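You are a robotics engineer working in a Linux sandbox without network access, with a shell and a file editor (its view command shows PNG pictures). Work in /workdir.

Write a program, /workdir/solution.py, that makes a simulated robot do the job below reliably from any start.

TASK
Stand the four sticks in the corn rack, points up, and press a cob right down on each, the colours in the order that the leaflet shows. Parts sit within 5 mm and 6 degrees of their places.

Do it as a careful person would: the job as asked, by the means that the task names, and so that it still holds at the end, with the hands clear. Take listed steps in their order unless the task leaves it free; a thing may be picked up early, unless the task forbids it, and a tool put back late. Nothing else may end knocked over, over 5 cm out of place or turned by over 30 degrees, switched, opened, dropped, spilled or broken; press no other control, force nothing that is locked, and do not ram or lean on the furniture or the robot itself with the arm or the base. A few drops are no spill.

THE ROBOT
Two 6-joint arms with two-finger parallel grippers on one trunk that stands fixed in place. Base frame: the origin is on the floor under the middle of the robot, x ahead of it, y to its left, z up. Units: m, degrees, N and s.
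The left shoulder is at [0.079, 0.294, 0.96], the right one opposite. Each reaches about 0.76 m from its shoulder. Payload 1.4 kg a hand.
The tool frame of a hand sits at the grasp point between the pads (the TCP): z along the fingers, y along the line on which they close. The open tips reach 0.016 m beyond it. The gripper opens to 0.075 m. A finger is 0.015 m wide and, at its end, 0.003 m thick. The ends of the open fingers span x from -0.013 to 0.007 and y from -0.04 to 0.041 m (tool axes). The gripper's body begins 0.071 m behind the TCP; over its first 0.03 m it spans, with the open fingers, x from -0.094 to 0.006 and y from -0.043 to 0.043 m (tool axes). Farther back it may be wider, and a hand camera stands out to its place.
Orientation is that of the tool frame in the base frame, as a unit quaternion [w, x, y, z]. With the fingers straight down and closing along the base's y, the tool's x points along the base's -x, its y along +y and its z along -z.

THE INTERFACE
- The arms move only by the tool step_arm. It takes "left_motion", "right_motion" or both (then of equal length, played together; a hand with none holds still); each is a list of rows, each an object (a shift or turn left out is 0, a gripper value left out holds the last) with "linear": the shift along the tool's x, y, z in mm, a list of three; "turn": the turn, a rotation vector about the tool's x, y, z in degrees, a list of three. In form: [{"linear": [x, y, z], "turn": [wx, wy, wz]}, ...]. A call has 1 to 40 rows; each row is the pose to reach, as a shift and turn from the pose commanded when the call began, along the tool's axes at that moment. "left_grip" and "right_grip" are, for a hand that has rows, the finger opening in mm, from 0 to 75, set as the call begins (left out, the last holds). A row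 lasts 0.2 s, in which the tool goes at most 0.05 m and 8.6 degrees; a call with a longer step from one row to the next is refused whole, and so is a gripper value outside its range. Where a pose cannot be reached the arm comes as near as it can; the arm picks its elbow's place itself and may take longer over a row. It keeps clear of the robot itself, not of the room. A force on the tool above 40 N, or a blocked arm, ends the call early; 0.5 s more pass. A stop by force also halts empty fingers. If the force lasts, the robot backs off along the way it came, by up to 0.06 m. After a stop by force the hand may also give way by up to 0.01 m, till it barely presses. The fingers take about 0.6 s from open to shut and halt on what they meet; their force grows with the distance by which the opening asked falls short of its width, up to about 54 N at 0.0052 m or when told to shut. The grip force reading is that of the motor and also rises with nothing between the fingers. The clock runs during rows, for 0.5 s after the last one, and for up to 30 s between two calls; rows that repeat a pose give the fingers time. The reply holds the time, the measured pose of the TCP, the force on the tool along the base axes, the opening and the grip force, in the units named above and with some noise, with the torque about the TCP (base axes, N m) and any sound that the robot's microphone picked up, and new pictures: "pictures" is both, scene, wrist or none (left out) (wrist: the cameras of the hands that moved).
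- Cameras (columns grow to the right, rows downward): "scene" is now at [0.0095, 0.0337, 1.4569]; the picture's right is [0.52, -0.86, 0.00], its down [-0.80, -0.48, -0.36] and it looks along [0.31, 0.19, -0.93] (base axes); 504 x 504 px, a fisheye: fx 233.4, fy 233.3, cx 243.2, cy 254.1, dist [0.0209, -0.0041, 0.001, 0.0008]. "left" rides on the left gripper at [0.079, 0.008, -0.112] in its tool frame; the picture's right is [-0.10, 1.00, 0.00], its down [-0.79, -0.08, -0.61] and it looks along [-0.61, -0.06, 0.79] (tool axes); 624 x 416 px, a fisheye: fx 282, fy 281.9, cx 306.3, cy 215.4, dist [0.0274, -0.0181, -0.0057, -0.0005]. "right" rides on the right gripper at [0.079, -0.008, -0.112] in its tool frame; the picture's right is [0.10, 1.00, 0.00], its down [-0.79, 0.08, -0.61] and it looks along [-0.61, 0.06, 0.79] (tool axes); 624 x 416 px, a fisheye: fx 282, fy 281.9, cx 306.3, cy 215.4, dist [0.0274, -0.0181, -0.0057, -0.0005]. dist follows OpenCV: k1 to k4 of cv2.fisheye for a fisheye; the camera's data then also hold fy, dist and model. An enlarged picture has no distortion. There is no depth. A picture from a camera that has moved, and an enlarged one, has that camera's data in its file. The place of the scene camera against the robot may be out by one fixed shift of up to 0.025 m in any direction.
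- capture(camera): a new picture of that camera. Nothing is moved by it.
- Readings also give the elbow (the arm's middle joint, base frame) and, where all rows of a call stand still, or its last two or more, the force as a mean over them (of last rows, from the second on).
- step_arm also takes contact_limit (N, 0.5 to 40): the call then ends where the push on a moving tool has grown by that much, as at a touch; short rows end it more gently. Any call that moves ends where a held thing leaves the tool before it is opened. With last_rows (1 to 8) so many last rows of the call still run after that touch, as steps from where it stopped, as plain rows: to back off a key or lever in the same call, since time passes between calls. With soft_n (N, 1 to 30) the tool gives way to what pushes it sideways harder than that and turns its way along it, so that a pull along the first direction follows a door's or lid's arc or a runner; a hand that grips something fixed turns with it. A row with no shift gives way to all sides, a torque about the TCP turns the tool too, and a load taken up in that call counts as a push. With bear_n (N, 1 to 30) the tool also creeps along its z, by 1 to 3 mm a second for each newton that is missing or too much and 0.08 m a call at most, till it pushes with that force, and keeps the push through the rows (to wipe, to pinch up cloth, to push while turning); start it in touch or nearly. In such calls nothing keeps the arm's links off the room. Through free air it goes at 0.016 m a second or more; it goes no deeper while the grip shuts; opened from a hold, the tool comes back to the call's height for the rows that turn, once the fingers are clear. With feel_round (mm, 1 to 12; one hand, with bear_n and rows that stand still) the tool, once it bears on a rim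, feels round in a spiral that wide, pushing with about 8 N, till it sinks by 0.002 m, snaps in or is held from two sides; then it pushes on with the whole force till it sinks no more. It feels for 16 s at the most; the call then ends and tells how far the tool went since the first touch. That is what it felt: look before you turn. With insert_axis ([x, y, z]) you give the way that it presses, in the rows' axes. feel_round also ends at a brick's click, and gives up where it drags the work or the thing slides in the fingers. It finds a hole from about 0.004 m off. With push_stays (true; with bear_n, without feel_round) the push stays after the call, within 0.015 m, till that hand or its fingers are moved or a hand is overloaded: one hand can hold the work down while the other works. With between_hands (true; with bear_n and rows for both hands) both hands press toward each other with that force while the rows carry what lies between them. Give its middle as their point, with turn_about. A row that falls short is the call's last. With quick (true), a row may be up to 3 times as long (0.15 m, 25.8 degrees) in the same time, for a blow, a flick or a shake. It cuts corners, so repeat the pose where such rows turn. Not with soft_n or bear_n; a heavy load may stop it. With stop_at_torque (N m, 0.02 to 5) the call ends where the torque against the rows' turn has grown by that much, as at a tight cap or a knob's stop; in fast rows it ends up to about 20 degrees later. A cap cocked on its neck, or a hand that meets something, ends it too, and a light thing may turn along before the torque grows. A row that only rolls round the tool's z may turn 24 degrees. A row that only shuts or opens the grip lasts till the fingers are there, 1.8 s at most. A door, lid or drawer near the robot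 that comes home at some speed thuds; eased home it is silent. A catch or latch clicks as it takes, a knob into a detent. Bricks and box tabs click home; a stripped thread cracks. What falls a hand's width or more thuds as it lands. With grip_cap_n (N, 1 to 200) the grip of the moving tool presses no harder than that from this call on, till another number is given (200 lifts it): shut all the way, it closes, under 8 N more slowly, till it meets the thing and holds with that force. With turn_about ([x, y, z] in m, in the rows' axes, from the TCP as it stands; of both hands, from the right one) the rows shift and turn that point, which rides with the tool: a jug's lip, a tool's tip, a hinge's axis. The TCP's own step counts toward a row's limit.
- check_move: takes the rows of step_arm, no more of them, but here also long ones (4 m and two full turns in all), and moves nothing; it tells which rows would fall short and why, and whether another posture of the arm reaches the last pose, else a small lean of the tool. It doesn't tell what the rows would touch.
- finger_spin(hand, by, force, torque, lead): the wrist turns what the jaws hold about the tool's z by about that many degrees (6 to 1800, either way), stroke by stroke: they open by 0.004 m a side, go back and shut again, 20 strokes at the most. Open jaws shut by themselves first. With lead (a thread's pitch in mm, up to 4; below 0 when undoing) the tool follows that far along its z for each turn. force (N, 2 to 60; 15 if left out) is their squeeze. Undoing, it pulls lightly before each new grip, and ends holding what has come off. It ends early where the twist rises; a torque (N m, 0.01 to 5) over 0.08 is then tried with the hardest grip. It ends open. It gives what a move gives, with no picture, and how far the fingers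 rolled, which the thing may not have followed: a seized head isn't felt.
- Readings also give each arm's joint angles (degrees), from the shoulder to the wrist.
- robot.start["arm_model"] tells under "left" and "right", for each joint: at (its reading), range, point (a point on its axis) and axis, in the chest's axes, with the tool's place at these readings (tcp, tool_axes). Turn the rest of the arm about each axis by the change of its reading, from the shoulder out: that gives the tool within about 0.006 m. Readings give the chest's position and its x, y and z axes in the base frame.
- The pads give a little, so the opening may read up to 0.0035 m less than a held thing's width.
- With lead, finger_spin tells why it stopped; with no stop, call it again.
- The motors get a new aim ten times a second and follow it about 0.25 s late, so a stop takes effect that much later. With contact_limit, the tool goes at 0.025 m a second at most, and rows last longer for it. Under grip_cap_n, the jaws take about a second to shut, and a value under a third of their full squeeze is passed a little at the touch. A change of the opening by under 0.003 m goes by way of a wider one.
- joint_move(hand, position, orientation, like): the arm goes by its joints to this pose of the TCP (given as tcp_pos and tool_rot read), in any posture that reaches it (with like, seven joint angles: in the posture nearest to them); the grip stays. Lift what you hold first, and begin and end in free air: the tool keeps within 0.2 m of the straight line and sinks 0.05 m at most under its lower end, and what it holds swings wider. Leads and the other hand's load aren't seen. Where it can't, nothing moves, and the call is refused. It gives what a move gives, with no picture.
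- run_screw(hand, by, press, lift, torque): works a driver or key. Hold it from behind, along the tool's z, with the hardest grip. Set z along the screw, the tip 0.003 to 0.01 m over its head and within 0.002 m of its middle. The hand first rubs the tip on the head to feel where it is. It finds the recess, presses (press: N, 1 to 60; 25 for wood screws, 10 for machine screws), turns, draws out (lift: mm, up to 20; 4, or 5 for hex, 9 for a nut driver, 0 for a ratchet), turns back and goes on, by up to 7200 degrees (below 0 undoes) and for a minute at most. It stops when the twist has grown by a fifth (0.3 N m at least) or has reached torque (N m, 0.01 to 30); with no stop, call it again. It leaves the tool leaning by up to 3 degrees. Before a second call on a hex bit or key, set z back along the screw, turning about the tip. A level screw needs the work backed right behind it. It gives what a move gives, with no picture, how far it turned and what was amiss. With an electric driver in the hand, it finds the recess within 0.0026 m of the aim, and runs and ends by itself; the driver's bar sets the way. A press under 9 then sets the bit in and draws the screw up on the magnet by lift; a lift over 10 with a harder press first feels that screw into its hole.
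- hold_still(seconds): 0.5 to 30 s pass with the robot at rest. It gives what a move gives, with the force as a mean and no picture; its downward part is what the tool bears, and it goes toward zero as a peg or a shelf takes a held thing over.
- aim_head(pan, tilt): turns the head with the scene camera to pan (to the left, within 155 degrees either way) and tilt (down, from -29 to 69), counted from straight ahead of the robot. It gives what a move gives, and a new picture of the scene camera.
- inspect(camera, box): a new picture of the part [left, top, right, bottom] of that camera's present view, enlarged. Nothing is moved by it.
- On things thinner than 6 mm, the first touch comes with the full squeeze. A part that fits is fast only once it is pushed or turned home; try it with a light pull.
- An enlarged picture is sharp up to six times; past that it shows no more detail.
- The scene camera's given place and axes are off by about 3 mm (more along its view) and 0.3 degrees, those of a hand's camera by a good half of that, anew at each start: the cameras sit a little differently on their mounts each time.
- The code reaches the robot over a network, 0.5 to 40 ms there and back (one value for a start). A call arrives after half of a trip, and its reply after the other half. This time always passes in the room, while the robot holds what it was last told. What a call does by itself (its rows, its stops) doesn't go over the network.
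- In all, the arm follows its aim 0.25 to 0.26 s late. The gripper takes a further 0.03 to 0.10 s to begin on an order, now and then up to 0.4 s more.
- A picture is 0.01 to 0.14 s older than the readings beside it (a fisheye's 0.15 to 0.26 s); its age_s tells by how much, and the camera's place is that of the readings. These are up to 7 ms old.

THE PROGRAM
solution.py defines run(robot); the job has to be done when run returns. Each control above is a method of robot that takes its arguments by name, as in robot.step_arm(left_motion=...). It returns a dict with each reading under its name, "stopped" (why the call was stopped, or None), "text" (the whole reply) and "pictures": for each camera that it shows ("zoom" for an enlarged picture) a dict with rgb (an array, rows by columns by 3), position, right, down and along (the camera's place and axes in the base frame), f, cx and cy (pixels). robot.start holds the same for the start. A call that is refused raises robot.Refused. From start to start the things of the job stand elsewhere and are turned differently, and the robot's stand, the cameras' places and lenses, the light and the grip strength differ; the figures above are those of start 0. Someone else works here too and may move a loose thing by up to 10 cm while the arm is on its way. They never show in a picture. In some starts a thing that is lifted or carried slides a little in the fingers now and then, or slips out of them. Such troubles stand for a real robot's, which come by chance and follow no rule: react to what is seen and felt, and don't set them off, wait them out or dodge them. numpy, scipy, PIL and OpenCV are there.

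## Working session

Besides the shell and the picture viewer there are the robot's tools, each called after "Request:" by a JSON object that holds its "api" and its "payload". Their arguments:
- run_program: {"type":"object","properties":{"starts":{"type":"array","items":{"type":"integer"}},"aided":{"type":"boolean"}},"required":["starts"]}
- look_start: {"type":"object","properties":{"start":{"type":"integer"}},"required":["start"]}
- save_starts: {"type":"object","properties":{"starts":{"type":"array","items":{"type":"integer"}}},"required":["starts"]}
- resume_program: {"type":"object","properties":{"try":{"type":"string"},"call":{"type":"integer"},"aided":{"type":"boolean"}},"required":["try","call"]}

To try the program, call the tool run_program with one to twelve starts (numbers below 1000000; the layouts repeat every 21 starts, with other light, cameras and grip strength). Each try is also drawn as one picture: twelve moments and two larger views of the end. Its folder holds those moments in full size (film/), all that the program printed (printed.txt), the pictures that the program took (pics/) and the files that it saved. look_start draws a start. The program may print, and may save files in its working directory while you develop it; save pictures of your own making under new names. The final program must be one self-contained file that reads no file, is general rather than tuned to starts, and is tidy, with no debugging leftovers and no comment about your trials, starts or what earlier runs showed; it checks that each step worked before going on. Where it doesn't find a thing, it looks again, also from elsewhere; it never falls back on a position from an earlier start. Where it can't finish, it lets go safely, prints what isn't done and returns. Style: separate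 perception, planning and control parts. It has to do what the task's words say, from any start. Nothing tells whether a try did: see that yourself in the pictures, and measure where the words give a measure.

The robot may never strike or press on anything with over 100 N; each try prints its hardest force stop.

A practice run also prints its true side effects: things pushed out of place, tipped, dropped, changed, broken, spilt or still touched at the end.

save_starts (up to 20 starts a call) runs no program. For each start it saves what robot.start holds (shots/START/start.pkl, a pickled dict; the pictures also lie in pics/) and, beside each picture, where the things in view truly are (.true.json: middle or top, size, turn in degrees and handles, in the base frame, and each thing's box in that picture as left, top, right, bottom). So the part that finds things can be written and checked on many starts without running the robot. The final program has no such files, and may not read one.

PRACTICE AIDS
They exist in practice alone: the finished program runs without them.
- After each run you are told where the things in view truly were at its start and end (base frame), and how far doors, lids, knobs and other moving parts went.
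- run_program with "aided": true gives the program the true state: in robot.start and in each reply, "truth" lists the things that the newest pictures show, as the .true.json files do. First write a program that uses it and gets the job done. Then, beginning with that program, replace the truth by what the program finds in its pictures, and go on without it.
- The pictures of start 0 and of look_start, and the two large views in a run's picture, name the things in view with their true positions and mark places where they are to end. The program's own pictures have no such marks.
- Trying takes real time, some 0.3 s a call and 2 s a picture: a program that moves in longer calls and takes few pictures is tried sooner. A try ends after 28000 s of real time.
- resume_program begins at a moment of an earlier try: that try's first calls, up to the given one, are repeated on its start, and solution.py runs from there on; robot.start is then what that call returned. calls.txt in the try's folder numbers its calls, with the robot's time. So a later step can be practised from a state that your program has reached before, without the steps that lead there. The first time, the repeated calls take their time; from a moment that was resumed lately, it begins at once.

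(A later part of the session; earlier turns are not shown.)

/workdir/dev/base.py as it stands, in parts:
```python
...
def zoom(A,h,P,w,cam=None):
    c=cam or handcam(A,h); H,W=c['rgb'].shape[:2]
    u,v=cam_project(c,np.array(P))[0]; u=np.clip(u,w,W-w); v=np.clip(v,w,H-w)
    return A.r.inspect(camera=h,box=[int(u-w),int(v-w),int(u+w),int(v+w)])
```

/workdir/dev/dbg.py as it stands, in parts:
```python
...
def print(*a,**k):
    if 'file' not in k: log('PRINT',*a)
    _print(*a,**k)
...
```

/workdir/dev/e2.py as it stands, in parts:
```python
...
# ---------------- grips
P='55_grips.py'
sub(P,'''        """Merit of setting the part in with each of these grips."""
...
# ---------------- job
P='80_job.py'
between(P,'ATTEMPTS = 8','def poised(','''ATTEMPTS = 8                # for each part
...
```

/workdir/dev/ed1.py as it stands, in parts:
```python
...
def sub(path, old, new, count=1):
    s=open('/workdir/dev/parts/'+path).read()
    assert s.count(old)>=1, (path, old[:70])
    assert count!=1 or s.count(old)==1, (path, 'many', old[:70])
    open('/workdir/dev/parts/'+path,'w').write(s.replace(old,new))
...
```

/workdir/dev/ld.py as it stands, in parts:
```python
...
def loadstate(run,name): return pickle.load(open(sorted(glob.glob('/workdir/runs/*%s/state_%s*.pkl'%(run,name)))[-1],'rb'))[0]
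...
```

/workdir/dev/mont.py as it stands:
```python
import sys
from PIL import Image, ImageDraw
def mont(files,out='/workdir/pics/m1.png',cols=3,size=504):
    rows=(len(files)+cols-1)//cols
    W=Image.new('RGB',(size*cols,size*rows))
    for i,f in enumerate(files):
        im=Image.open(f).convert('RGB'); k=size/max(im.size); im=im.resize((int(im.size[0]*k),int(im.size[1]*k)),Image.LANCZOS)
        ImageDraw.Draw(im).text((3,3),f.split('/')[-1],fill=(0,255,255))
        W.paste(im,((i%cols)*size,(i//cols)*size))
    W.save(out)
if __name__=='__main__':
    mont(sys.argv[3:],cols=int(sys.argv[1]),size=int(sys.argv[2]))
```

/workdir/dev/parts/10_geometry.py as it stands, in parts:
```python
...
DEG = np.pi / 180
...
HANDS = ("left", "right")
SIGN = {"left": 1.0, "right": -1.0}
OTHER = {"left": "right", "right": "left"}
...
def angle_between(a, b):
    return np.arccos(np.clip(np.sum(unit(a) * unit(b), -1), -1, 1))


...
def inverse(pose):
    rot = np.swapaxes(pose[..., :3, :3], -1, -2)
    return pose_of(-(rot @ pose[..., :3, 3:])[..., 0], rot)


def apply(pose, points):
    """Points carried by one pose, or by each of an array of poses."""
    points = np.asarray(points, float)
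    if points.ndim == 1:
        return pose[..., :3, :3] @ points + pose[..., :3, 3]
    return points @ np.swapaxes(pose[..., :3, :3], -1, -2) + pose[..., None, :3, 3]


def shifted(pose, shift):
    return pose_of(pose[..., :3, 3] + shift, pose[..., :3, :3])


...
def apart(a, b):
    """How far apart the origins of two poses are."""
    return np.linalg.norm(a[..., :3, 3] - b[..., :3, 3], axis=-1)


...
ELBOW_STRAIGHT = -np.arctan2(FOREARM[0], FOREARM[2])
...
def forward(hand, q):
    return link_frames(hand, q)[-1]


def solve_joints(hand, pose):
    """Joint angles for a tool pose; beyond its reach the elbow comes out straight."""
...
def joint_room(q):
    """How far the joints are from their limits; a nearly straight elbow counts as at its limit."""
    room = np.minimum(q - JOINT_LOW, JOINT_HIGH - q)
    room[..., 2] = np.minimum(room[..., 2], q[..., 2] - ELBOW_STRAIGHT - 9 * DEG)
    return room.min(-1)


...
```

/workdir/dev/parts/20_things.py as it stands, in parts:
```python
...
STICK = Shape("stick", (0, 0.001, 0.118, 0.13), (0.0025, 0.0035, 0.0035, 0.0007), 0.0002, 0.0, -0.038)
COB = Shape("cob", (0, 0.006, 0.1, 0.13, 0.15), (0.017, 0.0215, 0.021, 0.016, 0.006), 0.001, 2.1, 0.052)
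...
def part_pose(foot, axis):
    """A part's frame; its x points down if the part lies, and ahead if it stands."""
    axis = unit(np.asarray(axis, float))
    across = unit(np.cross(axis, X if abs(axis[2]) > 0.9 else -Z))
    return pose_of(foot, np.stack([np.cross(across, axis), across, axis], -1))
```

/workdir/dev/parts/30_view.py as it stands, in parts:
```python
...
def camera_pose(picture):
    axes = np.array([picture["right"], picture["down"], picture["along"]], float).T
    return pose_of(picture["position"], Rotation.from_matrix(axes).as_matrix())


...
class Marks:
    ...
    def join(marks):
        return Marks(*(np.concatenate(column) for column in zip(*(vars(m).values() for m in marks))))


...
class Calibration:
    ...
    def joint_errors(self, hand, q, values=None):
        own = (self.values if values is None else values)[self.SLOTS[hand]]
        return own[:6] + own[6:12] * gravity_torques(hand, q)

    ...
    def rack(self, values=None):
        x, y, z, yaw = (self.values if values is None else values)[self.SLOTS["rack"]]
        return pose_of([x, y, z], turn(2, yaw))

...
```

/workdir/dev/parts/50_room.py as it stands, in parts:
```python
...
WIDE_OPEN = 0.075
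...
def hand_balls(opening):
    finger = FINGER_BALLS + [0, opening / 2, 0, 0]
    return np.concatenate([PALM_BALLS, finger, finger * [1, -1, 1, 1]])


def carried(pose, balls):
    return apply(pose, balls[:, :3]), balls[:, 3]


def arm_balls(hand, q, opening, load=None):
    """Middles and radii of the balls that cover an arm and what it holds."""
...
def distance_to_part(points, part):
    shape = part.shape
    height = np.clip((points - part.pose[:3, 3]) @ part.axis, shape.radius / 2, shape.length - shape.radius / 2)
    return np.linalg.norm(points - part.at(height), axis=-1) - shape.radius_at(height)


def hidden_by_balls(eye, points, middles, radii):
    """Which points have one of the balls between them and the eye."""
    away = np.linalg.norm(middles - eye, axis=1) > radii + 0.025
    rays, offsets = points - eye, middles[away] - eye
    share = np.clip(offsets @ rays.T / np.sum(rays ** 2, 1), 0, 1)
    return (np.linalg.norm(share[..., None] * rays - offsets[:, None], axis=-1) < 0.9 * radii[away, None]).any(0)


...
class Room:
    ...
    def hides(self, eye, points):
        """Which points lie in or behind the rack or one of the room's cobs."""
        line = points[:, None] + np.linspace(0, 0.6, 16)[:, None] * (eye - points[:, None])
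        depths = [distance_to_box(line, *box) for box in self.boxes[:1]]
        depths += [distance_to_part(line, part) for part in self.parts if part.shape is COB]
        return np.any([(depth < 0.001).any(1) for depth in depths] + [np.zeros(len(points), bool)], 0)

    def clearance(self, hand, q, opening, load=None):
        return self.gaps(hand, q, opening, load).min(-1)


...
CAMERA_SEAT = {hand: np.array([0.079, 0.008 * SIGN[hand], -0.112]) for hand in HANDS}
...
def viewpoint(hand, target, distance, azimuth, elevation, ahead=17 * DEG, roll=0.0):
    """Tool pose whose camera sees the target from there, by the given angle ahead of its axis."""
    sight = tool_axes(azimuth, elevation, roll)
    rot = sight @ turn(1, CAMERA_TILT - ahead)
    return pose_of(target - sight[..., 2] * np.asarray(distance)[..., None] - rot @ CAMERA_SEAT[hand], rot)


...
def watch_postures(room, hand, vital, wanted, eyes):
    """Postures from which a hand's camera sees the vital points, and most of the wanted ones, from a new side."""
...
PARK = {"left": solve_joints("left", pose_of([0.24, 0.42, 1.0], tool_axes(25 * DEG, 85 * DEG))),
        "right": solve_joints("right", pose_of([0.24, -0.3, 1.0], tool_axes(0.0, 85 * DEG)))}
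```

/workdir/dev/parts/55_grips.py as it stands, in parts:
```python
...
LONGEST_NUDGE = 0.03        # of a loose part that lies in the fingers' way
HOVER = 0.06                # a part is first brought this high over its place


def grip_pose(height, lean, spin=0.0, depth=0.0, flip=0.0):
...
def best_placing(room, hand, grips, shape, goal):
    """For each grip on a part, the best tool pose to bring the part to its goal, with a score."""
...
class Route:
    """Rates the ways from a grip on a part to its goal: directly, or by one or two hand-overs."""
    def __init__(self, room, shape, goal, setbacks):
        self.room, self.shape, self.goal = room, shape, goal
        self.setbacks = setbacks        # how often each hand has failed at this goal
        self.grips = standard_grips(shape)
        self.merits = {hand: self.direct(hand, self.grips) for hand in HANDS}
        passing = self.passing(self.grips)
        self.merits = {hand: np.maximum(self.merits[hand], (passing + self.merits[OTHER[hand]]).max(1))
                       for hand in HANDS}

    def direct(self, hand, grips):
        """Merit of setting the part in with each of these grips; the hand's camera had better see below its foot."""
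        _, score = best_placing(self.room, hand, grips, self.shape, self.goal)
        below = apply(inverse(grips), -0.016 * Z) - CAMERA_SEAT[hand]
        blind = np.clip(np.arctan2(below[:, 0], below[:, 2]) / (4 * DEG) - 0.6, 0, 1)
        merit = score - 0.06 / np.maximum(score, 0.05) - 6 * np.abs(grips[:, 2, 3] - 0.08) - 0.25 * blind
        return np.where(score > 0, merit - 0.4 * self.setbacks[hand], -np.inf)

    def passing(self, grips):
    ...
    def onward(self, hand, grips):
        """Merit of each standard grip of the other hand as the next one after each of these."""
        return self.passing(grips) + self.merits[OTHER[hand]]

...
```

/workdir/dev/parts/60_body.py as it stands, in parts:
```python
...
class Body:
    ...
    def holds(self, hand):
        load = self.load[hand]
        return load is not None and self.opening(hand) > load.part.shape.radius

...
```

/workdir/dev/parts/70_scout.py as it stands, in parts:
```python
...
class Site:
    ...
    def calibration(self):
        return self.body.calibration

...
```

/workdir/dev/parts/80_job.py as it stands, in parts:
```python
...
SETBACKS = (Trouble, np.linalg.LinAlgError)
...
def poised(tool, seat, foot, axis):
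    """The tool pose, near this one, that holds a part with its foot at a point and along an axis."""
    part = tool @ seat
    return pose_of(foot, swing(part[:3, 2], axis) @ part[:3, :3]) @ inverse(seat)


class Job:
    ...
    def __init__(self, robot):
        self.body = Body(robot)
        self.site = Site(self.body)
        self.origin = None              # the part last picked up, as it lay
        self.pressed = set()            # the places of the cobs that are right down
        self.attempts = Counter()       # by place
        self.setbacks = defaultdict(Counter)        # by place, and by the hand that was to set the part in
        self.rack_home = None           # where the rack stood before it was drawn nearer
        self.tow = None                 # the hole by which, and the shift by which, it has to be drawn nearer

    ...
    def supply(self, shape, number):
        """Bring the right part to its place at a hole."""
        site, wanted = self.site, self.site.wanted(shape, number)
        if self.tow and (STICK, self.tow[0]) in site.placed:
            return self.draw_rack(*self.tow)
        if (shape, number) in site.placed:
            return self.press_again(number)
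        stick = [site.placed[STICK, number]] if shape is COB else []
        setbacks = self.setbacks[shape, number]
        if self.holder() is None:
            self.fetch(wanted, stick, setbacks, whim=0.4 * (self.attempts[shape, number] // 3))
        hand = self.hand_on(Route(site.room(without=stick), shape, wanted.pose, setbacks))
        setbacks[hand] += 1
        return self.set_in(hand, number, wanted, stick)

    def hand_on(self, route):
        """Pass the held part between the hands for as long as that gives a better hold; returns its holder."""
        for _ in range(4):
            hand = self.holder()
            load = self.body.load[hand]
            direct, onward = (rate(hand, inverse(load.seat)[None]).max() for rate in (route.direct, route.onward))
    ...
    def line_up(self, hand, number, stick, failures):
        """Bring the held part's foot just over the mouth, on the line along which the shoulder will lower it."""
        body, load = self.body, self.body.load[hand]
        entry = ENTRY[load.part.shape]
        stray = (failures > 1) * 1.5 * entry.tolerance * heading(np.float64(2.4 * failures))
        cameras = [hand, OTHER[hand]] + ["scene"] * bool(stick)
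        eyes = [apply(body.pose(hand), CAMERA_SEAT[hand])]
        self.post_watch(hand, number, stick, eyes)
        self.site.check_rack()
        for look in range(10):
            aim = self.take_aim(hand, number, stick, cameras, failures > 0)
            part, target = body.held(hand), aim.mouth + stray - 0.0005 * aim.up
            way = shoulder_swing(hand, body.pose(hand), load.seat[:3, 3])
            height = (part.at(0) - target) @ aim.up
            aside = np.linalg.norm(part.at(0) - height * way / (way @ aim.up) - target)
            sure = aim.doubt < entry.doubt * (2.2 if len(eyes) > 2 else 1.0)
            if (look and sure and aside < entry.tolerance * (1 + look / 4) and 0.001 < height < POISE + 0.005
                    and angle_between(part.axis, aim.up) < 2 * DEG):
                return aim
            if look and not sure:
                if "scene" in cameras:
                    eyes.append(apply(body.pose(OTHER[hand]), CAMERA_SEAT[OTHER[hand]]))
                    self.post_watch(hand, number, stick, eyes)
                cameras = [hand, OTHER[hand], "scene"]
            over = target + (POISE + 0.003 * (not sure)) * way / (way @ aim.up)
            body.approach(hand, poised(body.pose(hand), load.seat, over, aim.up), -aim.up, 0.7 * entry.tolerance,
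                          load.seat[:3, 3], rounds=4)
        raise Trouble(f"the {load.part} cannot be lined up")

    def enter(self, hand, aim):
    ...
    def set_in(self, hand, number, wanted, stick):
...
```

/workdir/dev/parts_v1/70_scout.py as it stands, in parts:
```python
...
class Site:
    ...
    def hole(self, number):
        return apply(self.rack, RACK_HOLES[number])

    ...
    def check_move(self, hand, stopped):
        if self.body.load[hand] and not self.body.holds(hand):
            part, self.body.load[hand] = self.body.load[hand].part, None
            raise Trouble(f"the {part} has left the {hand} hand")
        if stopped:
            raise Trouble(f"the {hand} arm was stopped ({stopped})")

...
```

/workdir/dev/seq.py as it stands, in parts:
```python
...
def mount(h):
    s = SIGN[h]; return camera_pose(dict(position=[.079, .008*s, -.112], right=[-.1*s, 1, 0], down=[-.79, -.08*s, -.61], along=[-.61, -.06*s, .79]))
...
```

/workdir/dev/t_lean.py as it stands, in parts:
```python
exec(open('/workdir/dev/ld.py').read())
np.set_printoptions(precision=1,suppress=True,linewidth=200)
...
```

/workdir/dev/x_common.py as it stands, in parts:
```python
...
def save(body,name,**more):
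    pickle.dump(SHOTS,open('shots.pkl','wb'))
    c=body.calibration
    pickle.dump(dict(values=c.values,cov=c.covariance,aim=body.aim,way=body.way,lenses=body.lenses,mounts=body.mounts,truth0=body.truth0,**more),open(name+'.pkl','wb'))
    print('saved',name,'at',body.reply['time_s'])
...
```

```bash
cd /workdir/runs; python3 ../dev/mont.py 3 440 053_start1020/pics/{946,949}_zoom.png 053_start1034/pics/{599,619,662,665}_zoom.png 2>&1 | tail -1; cat ../dev/lib.py | head -12
cd /workdir/dev; cat > t_w.py <<'E'
exec(open('/workdir/dev/ld.py').read())
np.set_printoptions(precision=1,suppress=True,linewidth=200)
def case(state, run, pic, hand, number, shape, rack=None):
    job=loadstate(*state); site,body=job.site,job.body
    tool=camera_pose(json.load(open('/workdir/runs/%s/pics/%d_zoom.json'%(run,pic))))@inverse(body.mounts[hand])
    print('rack',site.rack[:3,3]*1000,site.calibration.values[45]/DEG,'sides',site.sides, list((s.name,n) for s,n in site.placed))
    q=solve_joints(hand,tool); print('q',q/DEG,'bend',(q[2]-ELBOW_STRAIGHT)/DEG)
    stick=[site.placed[STICK,number]] if shape is COB else []
    mouth=site.hole(number)+(STICK.length+STICK.seat if stick else 0)*Z
    tool[:2,3]=mouth[:2]
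    seat=inverse(tool)@part_pose(mouth+0.007*Z,Z); print('grip',inverse(seat)[:3,3]*1000,'pitch',np.arcsin(-tool[2,2])/DEG)
    room=site.room(without=stick); w=site.wanted(shape,number)
    print('score',best_placing(room,hand,inverse(seat)[None],shape,w.pose)[1])
    for sb in (0,1,2,3):
        r=Route(room,shape,w.pose,Counter({hand:sb})); print(sb,'direct',r.direct(hand,inverse(seat)[None]),'onward',r.onward(hand,inverse(seat)[None]).max())
    stages=[poised(tool,seat,mouth+h*Z,Z) for h in (.03,0,-.04)]
    balls=[arm_balls(hand,solve_joints(hand,s),WIDE_OPEN) for s in stages]
    room=replace(room,other_arm=tuple(map(np.concatenate,zip(*balls))))
    wanted=mouth+np.outer(np.linspace(-.08 if stick else 0,shape.length,14),Z); vital=mouth+np.outer([.002,.012],Z)
    print('watch',len(watch_postures(room,OTHER[hand],vital,wanted,[apply(tool,CAMERA_SEAT[hand])])))
    print('vital to balls',[((np.linalg.norm(b[0][:,None]-vital,axis=-1).T-b[1]).min(1)*1000) for b in balls])
    return job
if __name__=='__main__':
    case(('039_start306','cob3'),'053_start1020',946,'left',3,COB)
    case(('034_start131','stick2'),'053_start1034',662,'left',2,STICK)
E
python3 t_w.py
```

```text
import glob,pickle,time,json,sys,os
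from PIL import Image
for f in sorted(glob.glob('/workdir/dev/parts/*.py')): exec(compile(open(f).read(),f,'exec'))
np.set_printoptions(precision=2,suppress=True,linewidth=200)
def loadpic(f):
    j=json.load(open(f.replace('.png','.json'))); j['rgb']=np.array(Image.open(f).convert('RGB')); return j
rack [685.9  40.5 743. ] 270.44451404650243 sides (np.float64(-0.5100000000000001), 0.6) [('stick', 0), ('stick', 1), ('stick', 2), ('stick', 3), ('cob', 0), ('cob', 1), ('cob', 2)]
q [-40.2  76.7 -58.7 -21.4  42.8   0.8] bend 17.525884692038282
grip [-0.  -0.  82.8] pitch -2.5181939580751886
score [0.7]
0 direct [0.4] onward -1.6411282498880055
1 direct [-0.] onward -2.041128249888006
2 direct [-0.4] onward -2.4411282498880054
3 direct [-0.8] onward -2.8411282498880057
watch 4
vital to balls [array([97.3, 96.3]), array([82.2, 73.4]), array([49.3, 42.7])]
rack [684.5 258.7 739.2] 149.54454825138555 sides (np.float64(-0.4200000000000001), 0.6) [('stick', np.int64(3)), ('stick', 0), ('stick', 1)]
q [-19.7  78.3 -61.5  57.7  57.1 104. ] bend 14.748123033627133
grip [-0.   0.  88.3] pitch 31.563579460615028
score [0.6]
0 direct [0.5] onward -0.19200000000000006
1 direct [0.1] onward -0.5920000000000001
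2 direct [-0.3] onward -0.9920000000000001
3 direct [-0.7] onward -1.3920000000000003
watch 0
vital to balls [array([99.6, 90.5]), array([72.8, 64.5]), array([43. , 37.4])]
```

View /workdir/pics/m1.png

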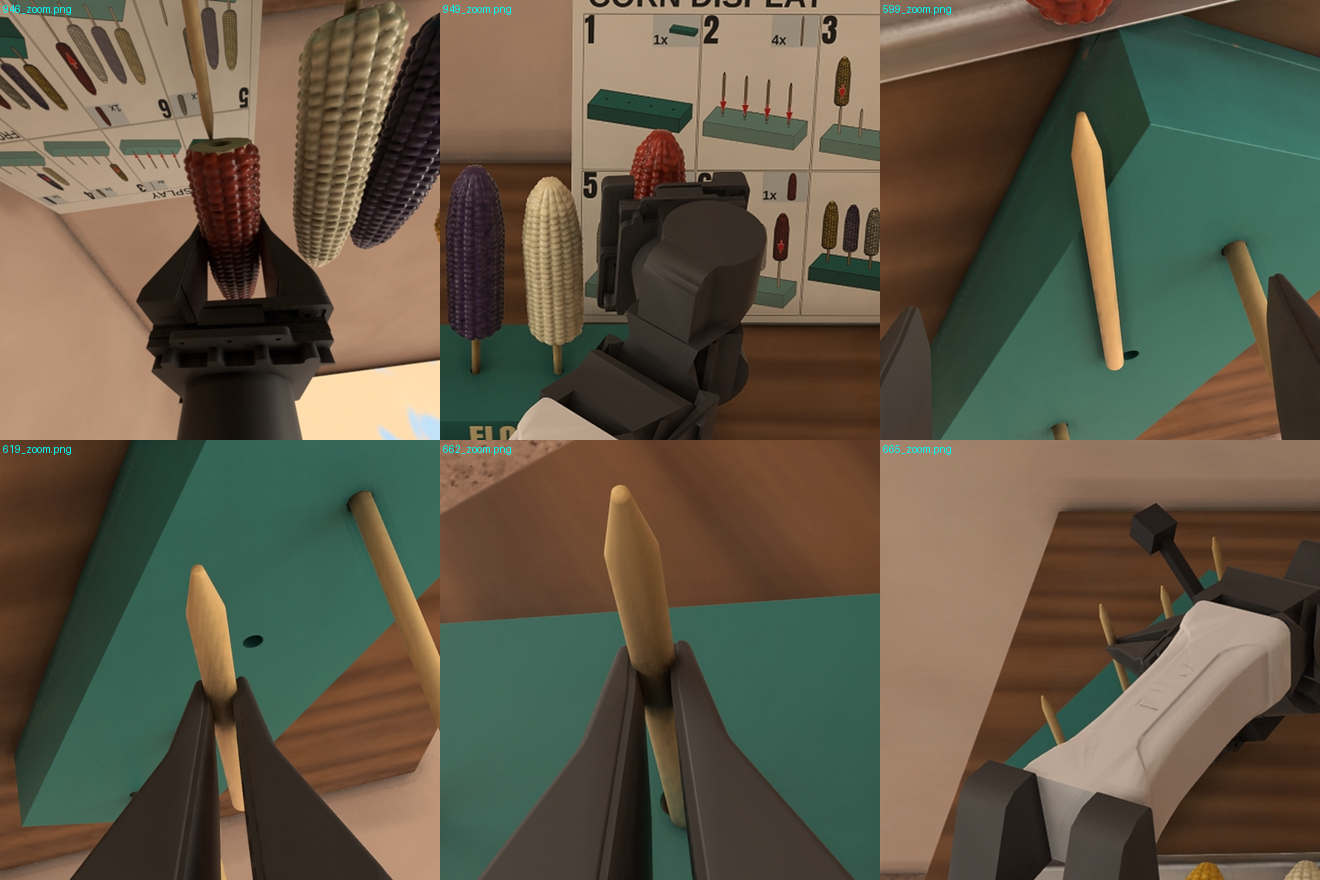

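```bash
cd /workdir/dev; cat > t_w2.py <<'E'
exec(open('/workdir/dev/t_w.py').read().split("if __name__")[0])
def why(room, hand, vital, wanted, eyes):
  for name,D,E,S in (('now',.55,45,room.sides),('side.42',.55,45,(-.42,.6)),('side.38',.55,45,(-.38,.6)),('wide',.7,60,room.sides)):
    room=replace(room,sides=S)
    random = np.random.default_rng(4); n = 6000; target = vital.mean(0)
    azimuth, distance = random.uniform(-120, 120, n) * DEG, random.uniform(0.18, D, n)
    elevation, roll = random.uniform(11, E, n) * DEG, random.normal(0, 8, n) * DEG
    poses = viewpoint(hand, target, distance, azimuth, elevation, random.uniform(12, 26, n) * DEG, roll)
    q = solve_joints(hand, poses); a = np.flatnonzero(joint_room(q) > 5 * DEG); cl=room.clearance(hand, q[a], WIDE_OPEN); b = a[cl > 0.035]
    c=Counter(); good=[]
    for k in b:
        eye = apply(poses[k], CAMERA_SEAT[hand]); lines = eye + np.linspace(0, 1.4, 90)[:, None, None] * (vital - eye)
        r=(any((distance_to_part(lines if part.shape is STICK else lines[:64], part) < 0.01).any() for part in room.parts),hidden_by_balls(eye, vital, room.other_arm[0], room.other_arm[1] + 0.004).any(),hidden_by_balls(eye, vital, *carried(poses[k], hand_balls(WIDE_OPEN))).any(),room.hides(eye,vital).any())
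        c[''.join(l for l,x in zip('LAFH',r) if x)]+=1
        if not any(r): good.append(k)
    print(name,'reach',len(a),'clear',len(b),(cl>.02).sum(),dict(c), 'az',np.percentile(azimuth[good]/DEG,[0,50,100]) if good else '', 'd',np.percentile(distance[good]*100,[0,50]) if good else '')
  return []
watch_postures=why
case(('039_start306','cob3'),'053_start1020',946,'left',3,COB)
case(('034_start131','stick2'),'053_start1034',662,'left',2,STICK)
for s in range(300,312):
    j=loadstate('039_start%d'%s,'cob3'); q=np.array([-30,70,-50,-20,30,0])*DEG
    print(s,'L',s%21,'side %.2f'%j.site.sides[0],j.site.rack[:2,3]*1000,*[j.site.calibration.joint_errors(h,q*[SIGN[h],1,1,1,SIGN[h],1])/DEG for h in HANDS])
E
python3 t_w2.py | grep -vE "^(rack|[0-3] direct|vital|watch|score|grip|q )"
cat > t_b2.py <<'E'
from seq import *
import glob
for d in sorted(glob.glob('/workdir/runs/053*')):
    key = lambda f: int(f.split('/')[-1].split('_')[0]); out=[]
    for f in sorted(glob.glob(d+'/pics/*zoom.json'), key=key):
        p = camera_pose(json.load(open(f)))
        if p[2,3]>1.35: continue
        for h in HANDS:
            t=p@inverse(mount(h))
            if apart(t,forward(h,PARK[h]))<.05: out.append(key(f))
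    print(d[-4:],'looks from park',len(out),out[:1])
E
python3 t_b2.py
```

```text
now reach 1275 clear 426 498 {'A': 318, '': 108} az [24.1 51.1 72.7] d [28.4 40.9]
side.42 reach 1275 clear 284 393 {'A': 230, '': 54} az [24.1 40.7 72.7] d [28.4 39.3]
side.38 reach 1275 clear 68 301 {'A': 68} az  d 
wide reach 758 clear 292 344 {'A': 233, '': 59} az [24.1 47.6 70.9] d [28.4 43.2]
now reach 558 clear 182 223 {'A': 182} az  d 
side.42 reach 558 clear 182 223 {'A': 182} az  d 
side.38 reach 558 clear 182 223 {'A': 182} az  d 
wide reach 502 clear 245 285 {'A': 245} az  d 
300 L 6 side -0.53 [695.8  17.8] [-0.9 -0.6  1.1 -1.1 -0.3 -1. ] [-2.3  1.1  0.   3.9  2.3  1. ]
301 L 7 side -0.42 [571.3 126.8] [-0.2  0.3 -0.1  3.1  1.5 -0.1] [-0.3  0.7 -0.2  3.7  1.1 -3.3]
302 L 8 side -0.42 [648.3 154.7] [-2.5  0.3 -0.2 -2.9  1.5 -0.4] [-2.1  1.2 -0.6  3.5 -2.5  3. ]
303 L 9 side -0.62 [738. -74.] [ 1.5  0.5  0.2  2.9 -1.3  1. ] [-0.   0.2  0.7  0.8  1.  -0.3]
304 L 10 side -0.57 [701.  -30.2] [ 0.6  0.8 -0.6  3.   1.9 -1.1] [ 0.   0.4  0.3 -1.   2.4  1.1]
305 L 11 side -0.42 [598.2 137.6] [ 0.9  0.2  0.4  1.  -0.3  3. ] [ 0.4  0.1  0.4 -0.2 -0.   1.8]
306 L 12 side -0.51 [685.9  40.5] [ 0.8  0.8 -1.   6.7  2.5 -2.1] [ 0.8  0.4 -0.6  3.8  0.   1.7]
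307 L 13 side -0.43 [696.6 129.6] [-0.2 -0.   0.6  1.1  0.8 -2.4] [ 0.4  0.   0.9  0.8 -0.8 -2.3]
308 L 14 side -0.42 [602.1 154.8] [-2.2  0.3 -0.6 -3.4  0.   0.8] [-2.8  0.5  0.2  3.6 -0.1  1.8]
309 L 15 side -0.43 [597.9 130.2] [ 2.   0.3  0.   2.5 -1.7 -0.6] [ 1.5  0.6  0.1 -2.  -0.7 -1.3]
310 L 16 side -0.42 [634.7 129. ] [ 0.9  0.   0.5  1.6 -0.7 -1.9] [0.3 0.2 0.2 0.6 0.3 0.5]
311 L 17 side -0.52 [698.1  35. ] [0.4 0.2 0.2 1.4 0.4 0.4] [-0.5  0.5  0.2  0.9  2.2 -0.6]
1012 looks from park 6 [723]
1013 looks from park 9 [702]
1014 looks from park 0 []
1015 looks from park 8 [591]
1016 looks from park 4 [582]
1017 looks from park 0 []
1018 looks from park 2 [680]
1019 looks from park 4 [602]
1020 looks from park 45 [834]
1021 looks from park 6 [655]
1034 looks from park 110 [628]
1038 looks from park 0 []
```

```bash
cd /workdir; awk '{c=substr($4,1,1); if($4=="check_move")c="c"; if (NR%120==1) printf "\n%4d %5d ", $1, $2; printf "%s", c}' runs/052_start1000/calls.txt | sed -n 4,9p; python3 dev/mont.py 1 1280 runs/052_start1000/film.png; python3 -c "
from PIL import Image
Image.open('/workdir/runs/052_start1000/film.png').crop((0,200,1280,600)).save('/workdir/pics/m1.png')"; sed -n 125,175p dev/parts/70_scout.py
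```

```text
 241   283 hiccsccssccsihihicscscshihicscscscshihicscshihicscscscscsscsccsccsiiccshiiscscscscsscshiccssccshihiscscscscssscshihiccsc
 361   424 cssccsihihicscscscshihicshihicscscscscsscsccsccsiiccshiiscscscsscshiccssccshihiscscscssscshihiccsccssccsihihicscscscshih
 481   555 icshihiiccscscscscshihiiccscscshihiiccscshihiiccshihiiccscscscscshihiiccscscscshihiiccshihiiccscscscscscscsccsccsiiiiiii
 601   714 ccsccsihihicscscscshihihihiiccscscscscshihiiccscscscscshihiiccscscscscshihiiccscscscscshihiiccscscscscshihiiccscscscscsh
 721   856 ihiiccscscshihiiccscscscscscscsccsccsiiiiiiiccscsscsccsisccshiiscscscscscsscshiccsccshihiscscscssscshihiccsccssccsihihic
 841  1025 scscscshihihihiicscscscshihiicscscscscsscsccsccsiiccshiiscscscsscscshiccssccsihihiicshihiicscscscscsscsccsccsiiccssccshi
        overview = self.body.look("scene", TABLE_AREA, margin=0.0)
        if not (self.find_rack(overview) and self.find_leaflet(overview)):
            raise Trouble("the rack or the leaflet is not in sight")
        beside = self.body.look("scene", square(np.array([0.64, -0.55, self.rack[2, 3]]), 0.24), margin=0.1)
        self.calibrate("left")
        self.sides = (right_edge(self.body.place(beside), self.rack[2, 3]) + 0.02, self.sides[1])
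        self.calibrate("right")
        if label_side([sight for sight, _ in self.calibration.sights]) < 0:
            self.calibration.turn_rack_round()
        self.calibration.settle()
        self.find_leaflet(self.body.place(overview))
        self.search_table()

    def find_rack(self, overview):
        rough = spot_rack(overview, self.rack[2, 3])
        if rough is None:
            return False
        if rough[:3, 0] @ self.rack[:3, 0] < 0:
            rough = rough @ spun(np.pi)
        trial = copy.deepcopy(self.calibration)
        trial.restart_rack(rough)
        view = self.body.look("scene", apply(rough, RACK_CORNERS))
        sight = sight_rack(view, rough, trial.doubt_against_rack(view), self.empty_holes())
        if sight is None or not trial.learn(sight):
            return False
        self.body.calibration = trial
        self.placed = {place: self.wanted(*place) for place in self.placed}
        return True

    def find_leaflet(self, overview):
        leaflet = find_leaflet(overview, self.rack)
        if leaflet is None:
            return False
        self.leaflet = leaflet
        last_picture = np.array([[0.25, 0, 0], [0.5, 0.45, 0]]) * np.r_[LEAFLET_SIZE, 0]
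        for corners, margin in ((last_picture, 0.2), (LEAFLET_CORNERS, 0.05)):
            self.order = self.order or read_order(self.body.look("scene", apply(leaflet, corners), margin), leaflet)
        return self.order is not None

    def tour(self, hand, count):
        """Take a hand's camera to one place after another from which it sees the rack."""
        self.body.grip(hand, WIDE_OPEN)
        for q in survey_postures(self.room(hand, headroom=0.03), hand, self.rack, count):
            if self.go_to_any(hand, [q], headroom=0.05):
                yield
        self.park(hand, headroom=0.05)

    def calibrate(self, hand):
        learned = 0
        for count in (SURVEY_LOOKS, 2 * SURVEY_LOOKS):
            for _ in self.tour(hand, count):
```

View /workdir/pics/m1.png

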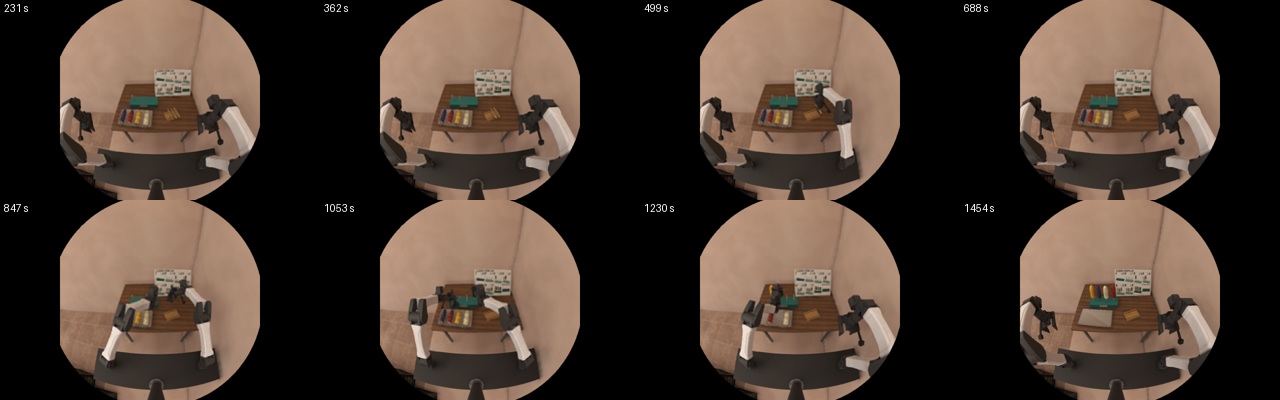

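```bash
cd /workdir/dev; cat > t_b3.py <<'E'
from seq import *
import glob
# line-ups: consecutive hand looks; the working hand is the one whose tool is over the rack
for d in sorted(glob.glob('/workdir/runs/%s*'%sys.argv[1])):
    key = lambda f: int(f.split('/')[-1].split('_')[0]); P=[]
    for f in sorted(glob.glob(d+'/pics/*zoom.json'), key=key):
        p = camera_pose(json.load(open(f)))
        if p[2,3]<1.35: P.append(p)
    out=[]; i=0
    while i<len(P)-3:
        n=1
        while i+2*n+1<len(P) and apart(P[i],P[i+2*n])<.04: n+=1
        h='left' if P[i][1,3]>P[i+1][1,3] else 'right'; t=P[i]@inverse(mount(h))
        if n>1 and t[0,3]>.56:
            q=solve_joints(h,P[i+2*n-2]@inverse(mount(h))); o=OTHER[h]
            parked=apart(P[i+2*n-1]@inverse(mount(o)),forward(o,PARK[o]))<.05
            out.append('%s%.0f%s%s/%d'%(h[0],(q[2]-ELBOW_STRAIGHT)/DEG,'F'*int(t[2,0]>0),'P'*int(parked),n)); i+=2*n
        else: i+=1
    print(d[-4:],'L%d'%(int(d.split('start')[1])%21),*out[:15])
E
python3 t_b3.py 053; cat layouts.py | head -20; cat t_plan.py | head -50
```

```text
1012 L4 l55/10 l51/3 l39/2 l41/3 l85/2 l65P/2 l75/2 l42P/4
1013 L5 l86/6 l32/5 l38/4 l63/3 l42P/5 l55/2 l89P/2 l108P/2
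1014 L6 l39/6 l51/3 l37/8 r52/3 l45/3 l62/2 r70/3 l29/2
1015 L7 l99/3 l95/3 l84/4 l71/3 l120P/2 l88P/2 l84/2 l66P/4
1016 L8 l76/3 l73/4 l65/3 l51/3 l99P/2 l70/2 l62/4 l67/2
1017 L9 l29/4 r29/4 r39/2 r37/5 l49/2 r52/2 r63/2 r66/2
1018 L10 l48/2 l42/3 r45/3 r54/3 l53/2 l50/3 r73/2 r49/2
1019 L11 l89/3 l86/4 l81/4 l67/2 l111P/2 l106/2 l85/2 l68/4
1020 L12 l54/8 l41/3 l48/4 r53/3 l86/3 l44/2 r68P/3 l18/20 l18P/30 r56/2
1021 L13 l53/2 l48/3 l51/4 l50/4 l85/2 l79P/2 l46/2 l52P/4
1034 L5 l84/4 l32/5 l42/3 l16FP/10 l30FP/30 l35FP/30 l21FP/30 l31FP/10
1038 L9 l33/5 r29/3 r40/3 r41/6 l43/2 r49/2 r64/2 r65/2
import json,numpy as np
def layout(s):
    T={}
    for k in (s,s+21,s+42):
        for c in ['scene','left','right']:
            try: L=json.load(open(f'/workdir/shots/{k}/pics/000_{c}.true.json'))['things']
            except: continue
            for t in L: T[(t['name'],tuple(t['centre']))]=t
    o={'sticks':[],'cobs':{}}
    for t in T.values():
        y=np.radians(t['yaw']); c=np.array(t['centre'])
        if t['name']=='corn rack': o['rack']=(c,y); o['holes']=[np.array([c[0]+k*np.cos(y),c[1]+k*np.sin(y),0.785]) for k in (-.105,-.035,.035,.105)]
        elif t['name']=='corn stick': o['sticks'].append((c,y+np.pi/2))
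        elif 'corn cob' in t['name']: o['cobs'][t['name'].split()[0]]=(c,y+np.pi/2)
    o['sticks'].sort(key=lambda a:-a[0][1])
    return o
exec(open('/workdir/dev/lib.py').read())
from layouts import layout
def nm(h,g): return f'{h[0]}{g[2,3]*1000:.0f}/{np.arcsin(-g[2,2])/DEG:.0f}'
for s in map(int,sys.argv[1:]):
    L=layout(s); rack=pose_of([*L['rack'][0][:2],0.74],turn(2,L['rack'][1]))
    cobs={k:Part(COB,part_pose(c-0.075*heading(a),heading(a)),k) for k,(c,a) in L['cobs'].items()}
    sticks=[Part(STICK,part_pose(c-0.065*heading(a),heading(a))) for c,a in L['sticks']]
    if len(sticks)<4 or len(cobs)<4: print(s,'incomplete',len(sticks),len(cobs)); continue
    parts=list(cobs.values())+sticks
    boxes=((rack@pose_of([0,0,RACK_HEIGHT/2]),np.r_[RACK_HALF,RACK_HEIGHT/2]),)
    out=[]; t=time.time()
    for i,p in enumerate(sticks+[cobs[k] for k in ('yellow','purple','white','red')]):
        hole=apply(rack,RACK_HOLES[i%4]); goal=part_pose(hole+p.shape.seat*Z,Z)
        room=Room(sides=(-0.43,0.6),boxes=boxes,parts=[a for a in parts if a is not p]); proom=replace(room,parts=[a for a in room.parts if i<4 or a is not sticks[i-4]])
        R=Route(proom,p.shape,goal); txt=''
        try:
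            h,g=plan_pick(room,p,R); txt=nm(h,g)
            for k in range(4):
                if R.direct(h,g[None])[0]>=R.onward(h,g[None]).max(): break
                q,g2=plan_hand_over(room,h,Load(p,inverse(g)),R,np.array([0.45,0.0,0.92])); h=OTHER[h]; txt+='>'+nm(h,g2); g=g2
            T,sc=best_placing(proom,h,g[None],p.shape,goal); T=T[0]; txt+='(%.1f)'%sc[0]
            mouth=hole+(0.092 if i>3 else 0)*Z; hover=shifted(T,(mouth-goal[:3,3])+0.006*Z)
            arm=arm_balls(h,solve_joints(h,hover),2*p.shape.radius); eye=apply(hover,CAMERA_SEAT[h])
            q=plan_watch(replace(proom,other_arm=arm),OTHER[h],mouth+np.outer([0.002,0.015],Z),mouth+np.outer(np.linspace(-0.08*(i>3),0.13,12),Z),[eye])
            e=mouth-apply(forward(OTHER[h],q),CAMERA_SEAT[OTHER[h]]); txt+='w%.0f/%.0f/%.0f'%(np.linalg.norm(e)*100,angle_between(e*[1,1,0],(mouth-eye)*[1,1,0])/DEG,np.arcsin(-unit(e)[2])/DEG)
        except Trouble as e: txt+=' '+str(e)
        out.append(txt); p.pose=goal
    print(s,'%.2f %.2f'%tuple(rack[:2,3]),'%.0fs'%(time.time()-t),' | '.join(out))
```

```bash
cd /workdir/dev; cat > /tmp/e1.py <<'E'
from ed1 import *
sub('55_grips.py', '''HOVER = 0.06                # a part is first brought this high over its place
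''', '''HOVER = 0.06                # a part is first brought this high over its place
STEADY_BEND = 27 * DEG      # with a straighter elbow, the joints' friction reads as a force that stops the arm
''')
sub('55_grips.py', '''        self.setbacks = setbacks        # how often each hand has failed at this goal
''', '''        self.setbacks = setbacks        # the hands and grips that have failed at this goal
''')
sub('55_grips.py', '''        _, score = best_placing(self.room, hand, grips, self.shape, self.goal)
        below = apply(inverse(grips), -0.016 * Z) - CAMERA_SEAT[hand]
        blind = np.clip(np.arctan2(below[:, 0], below[:, 2]) / (4 * DEG) - 0.6, 0, 1)
        merit = score - 0.06 / np.maximum(score, 0.05) - 6 * np.abs(grips[:, 2, 3] - 0.08) - 0.25 * blind
        return np.where(score > 0, merit - 0.4 * self.setbacks[hand], -np.inf)
''', '''        tools, score = best_placing(self.room, hand, grips, self.shape, self.goal)
        bend = solve_joints(hand, shifted(tools, HOVER * Z))[:, 2] - ELBOW_STRAIGHT
        below = apply(inverse(grips), -0.016 * Z) - CAMERA_SEAT[hand]
        blind = np.clip(np.arctan2(below[:, 0], below[:, 2]) / (4 * DEG) - 0.6, 0, 1)
        camera_on_top = grips[:, 2, 0] > 0
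        merit = (score - 0.06 / np.maximum(score, 0.05) - 6 * np.abs(grips[:, 2, 3] - 0.08) - 0.25 * blind
                 - 0.8 * camera_on_top - 6 * np.maximum(STEADY_BEND - bend, 0))
        for failed in (grip for holder, grip in self.setbacks if holder == hand):
            merit -= 0.2 + 0.45 * (angle_between(grips[:, 2, :3], failed[2, :3]) < 12 * DEG)
        return np.where(score > 0, merit, -np.inf)
''')
sub('80_job.py', '''        self.setbacks = defaultdict(Counter)        # by place, and by the hand that was to set the part in
''', '''        self.setbacks = defaultdict(list)       # by place: the hands and grips that failed to set the part in
''')
sub('80_job.py', '''        setbacks[hand] += 1
        return self.set_in(hand, number, wanted, stick)
''', '''        try:
            return self.set_in(hand, number, wanted, stick)
        except SETBACKS:
            if self.body.holds(hand):
                setbacks.append((hand, inverse(self.body.load[hand].seat)))
            raise
''')
sub('80_job.py', '''                          load.seat[:3, 3], rounds=4)
        raise Trouble''', '''                          load.seat[:3, 3], rounds=4)
            self.site.check_move(hand, body.reply["stopped"])
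        raise Trouble''')
E
PYTHONPATH=. python3 /tmp/e1.py; cat inject.py; sed -n 175,324p parts/70_scout.py; for d in ../runs/038_*; do echo "${d##*start}: $(grep -c . $d/printed.txt) $(grep -m1 'not done' $d/printed.txt) $(tail -1 $d/log.txt | cut -c1-60)"; done
```

```text
# ---------------------------------------------------------------- development only: let go of the load on purpose
DROP=[False]; DROPS=[0]; RNG=[None]
def droppable(cls,name,chance):
    f=getattr(cls,name)
    def g(self,hand,*a,**k):
        body=getattr(self,'body',self)
        if RNG[0] is None: RNG[0]=np.random.default_rng(int(1e4*abs(sum(body.robot.start['left_tcp_pos'])+sum(body.robot.start['right_tcp_pos'])))+SEED)
        DROP[0]=bool(body.load[hand]) and DROPS[0]<4 and RNG[0].random()<chance*(1.6 if body.load[hand].part.shape is COB else 0.8)
        try: return f(self,hand,*a,**k)
        finally: DROP[0]=False
    setattr(cls,name,g)
SEED=0
droppable(Body,'follow',0.14); droppable(Site,'draw_back',0.04)
_play2=Body.play
def play2(self,hand,aims):
    if not DROP[0]: return _play2(self,hand,aims)
    DROP[0]=False; DROPS[0]+=1; aims=list(aims); r=_play2(self,hand,aims[:int(RNG[0].integers(1,len(aims)+1))])
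    p=self.held(hand); log('INJECTED drop of',p,'at',p.middle*1000,'axis',p.axis)
    self.grip(hand,min(self.opening(hand)+0.025,0.075)); self.reply=self.call('hold_still',seconds=1.5); self.grip(hand,0.0); self.resync(hand)
    return 'let go on purpose'
Body.play=play2
            for _ in self.tour(hand, count):
                view = self.body.look(hand, apply(self.rack, RACK_CORNERS), margin=0.3)
                sight = sight_rack(view, self.rack, view.doubt)
                learned += sight is not None and self.calibration.learn(sight)
            if learned >= 4:
                return
        raise Trouble(f"the {hand} camera cannot make out the rack")

    # ---- the rack and what stands in it

    def look_at_rack(self, camera):
        """A view of the rack and all that it may hold, with the marks of the rack's edges if they are found."""
        view = self.body.look(camera, apply(self.rack, RACK_SPACE), margin=0.05)
        sight = sight_rack(view, self.rack, view.doubt, self.empty_holes())
        return view, sight and replace(sight.marks, points=apply(self.rack, sight.marks.points))

    def fit_standing(self, part, looks):
        """The fit of a part that should stand in the rack, or None if it is not seen there."""
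        fit = Fit([view for view, _ in looks], [Guess(part, standing_doubt(part.shape))], self.hidden,
                  {view: marks for view, marks in looks if marks})
        return fit if max(fit.agreement(view.camera) for view in fit.views) > 0.6 else None

    def check_rack(self):
        if rack_strays(self.body.look("scene", apply(self.rack, RACK_SPACE), margin=0.05), self.rack, self.leaflet):
            raise Trouble("the rack has been moved")

    def follow_rack(self):
        """A look at the rack with the scene camera, after finding it anew if it has moved."""
        view, marks = self.look_at_rack("scene")
        if marks and np.percentile(np.abs(marks.misses(view, view.pose)), 85) < 2.0:
            return view, marks
        for pan, tilt in HEAD_TURNS:
            self.body.turn_head(pan, tilt)
            if self.find_rack(self.body.look("scene", TABLE_AREA, margin=0.0)):
                return self.look_at_rack("scene")
        raise Trouble("the rack is not in sight")

    def take_stock(self, unsure):
        """Check what stands in the rack, and look for a part at the unsure place too.

        Returns, for each place, how far the part that stands there is seen to be off it.
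        """
        look, offsets = self.follow_rack(), {}
        places = [place for place in self.placed if place[0] is COB or (COB, place[1]) not in self.placed]
        for place in places + [unsure] * (unsure is not None and unsure not in self.placed):
            part = self.wanted(*place)
            fit = self.fit_standing(part, [look])
            if fit is None and place in self.placed:
                fit = self.look_closer(part)
            self.placed.pop(place, None)
            if fit is not None:
                self.placed[place], offsets[place] = part, replace(part, pose=fit.pose()).middle - part.middle
        return offsets

    def look_closer(self, part):
        """Fit a standing part from the hands' cameras; None if they don't see it either."""
        for hand in HANDS:
            if self.body.load[hand] is None:
                for _ in self.tour(hand, 3):
                    if fit := self.fit_standing(part, [self.look_at_rack(hand)]):
                        self.park(hand)
                        return fit
        return None

    # ---- lying parts

    def parts_in(self, view, colour, around, radius):
        """The lying parts of a colour that a view shows near a point."""
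        height = self.rack[2, 3] + LYING_HEIGHT[shape_of(colour)]
        parts = []
        for spotted in spot_parts(view, colour, np.r_[around[:2], height], radius):
            line = np.linspace(view.eye, spotted.middle, 300)
            if any(distance_to_part(line, part).min() < 0.004 for part in self.placed.values()):
                continue
            on_top = view.on_level(view.project(spotted.middle), self.hole(0)[2] + spotted.shape.radius)
            if np.all(np.abs(apply(inverse(self.rack), on_top)[:2]) < RACK_HALF):
                spotted.pose = shifted(spotted.pose, on_top - spotted.middle)
            parts.append(confirm_part([view], spotted, self.hidden))
        return [part for part in parts if part]

    def search_near(self, around, camera="scene"):
        """Bring up to date which parts lie near a point."""
        around = np.r_[around[:2], self.rack[2, 3] + 0.02]
        view = self.body.look(camera, square(around, SEARCH_RADIUS + 0.04), margin=0.0)
        away = [part.colour for part in self.placed.values() if part.shape is COB]
        away += [load.part.colour for load in self.body.load.values() if load and load.part.shape is COB]
        for colour in ["wood"] * bool(self.empty_holes()) + [colour for colour in COB_COLOURS if colour not in away]:
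            found = self.parts_in(view, colour, around, SEARCH_RADIUS)
            reach = SEARCH_RADIUS - 0.03 if camera == "scene" else 0.0
            self.lying = found + [part for part in self.lying if part.colour != colour or (
                np.linalg.norm(part.middle - around) > reach
                and all(np.linalg.norm(part.middle - new.middle) > 0.02 for new in found))]

    def search_table(self):
        self.lying = []
        for spot in SEARCH_SPOTS:
            self.search_near(spot)

    def searches(self):
        """Look over the table again and again, from ever other places."""
        for pan, tilt in HEAD_TURNS[::-1]:
            self.body.turn_head(pan, tilt)
            self.search_table()
            yield
        for hand in HANDS:
            self.body.grip(hand, WIDE_OPEN)
            for spot in SEARCH_SPOTS[SIGN[hand] * SEARCH_SPOTS[:, 1] >= 0]:
                if self.go_to_any(hand, overhead_postures(self.room(hand), hand, spot), headroom=0.04):
                    self.search_near(spot, hand)
                    yield
            self.park(hand)

    def look_again(self, part, hand):
        """Fit a lying part anew from close by; returns how far its ends are from where they seemed to be."""
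        views = [self.body.look(camera, part.ends, margin=0.3) for camera in (hand, "scene")]
        seen = confirm_part(views, part, self.hidden, thorough=True)
        if seen is None:
            self.missed.append(part.middle)
            raise Trouble(f"the {part} is not where it was")
        error, part.pose = np.linalg.norm(seen.ends - part.ends, axis=1).max(), seen.pose
        self.lying = [other for other in self.lying
                      if other is part or distance_to_part(other.middle, part) > 0.004]
        return error

    def misses(self, part):
        return sum(np.linalg.norm(point - part.middle) < 0.015 for point in self.missed)

    def known(self, colour):
        """The lying parts of a colour: those on the rack first, then from left to right, the doubtful ones last."""
        best = sorted((part for part in self.lying if part.colour == colour),
                      key=lambda part: self.misses(part) // 2 - part.merit)
        best = best[:len(self.empty_holes()) if colour == "wood" else 1]
        return sorted(best, key=lambda part: (self.misses(part), part.merit < 0.75 * best[0].merit,
                                              part.middle[2] < self.hole(0)[2], -part.middle[1]))

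    def find(self, colour):
        """The lying parts of a colour, freshly seen."""
        def any_likely():
            return any(self.misses(part) < 2 for part in self.known(colour))

        if self.known(colour):
            self.search_near(self.known(colour)[0].middle)
        if not any_likely():
            any(any_likely() for _ in self.searches())
        self.park(*HANDS)
        if not self.known(colour):
            raise Trouble(f"no {name_of(colour)} is in sight")
        return self.known(colour)


130: 4  1061 1273s end, real 2899s
133: 17 not done: stick 4 625 795s end, real 2091s
134: 19 not done: stick 4 1313 1859s end, real 4352s
137: 17 not done: stick 4 1108 1609s end, real 3905s
139: 4  1063 1272s end, real 2841s
140: 4  930 1126s end, real 2668s
141: 1  821 946s end, real 2168s
142: 21 not done: stick 2 783 1022s end, real 2448s
143: 20 not done: stick 4 803 1050s end, real 2746s
144: 20 not done: stick 4 810 1091s end, real 2847s
145: 15 not done: cob 3 1141 1228s end, real 2931s
146: 21 not done: stick 4 1496 2250s end, real 4873s
```

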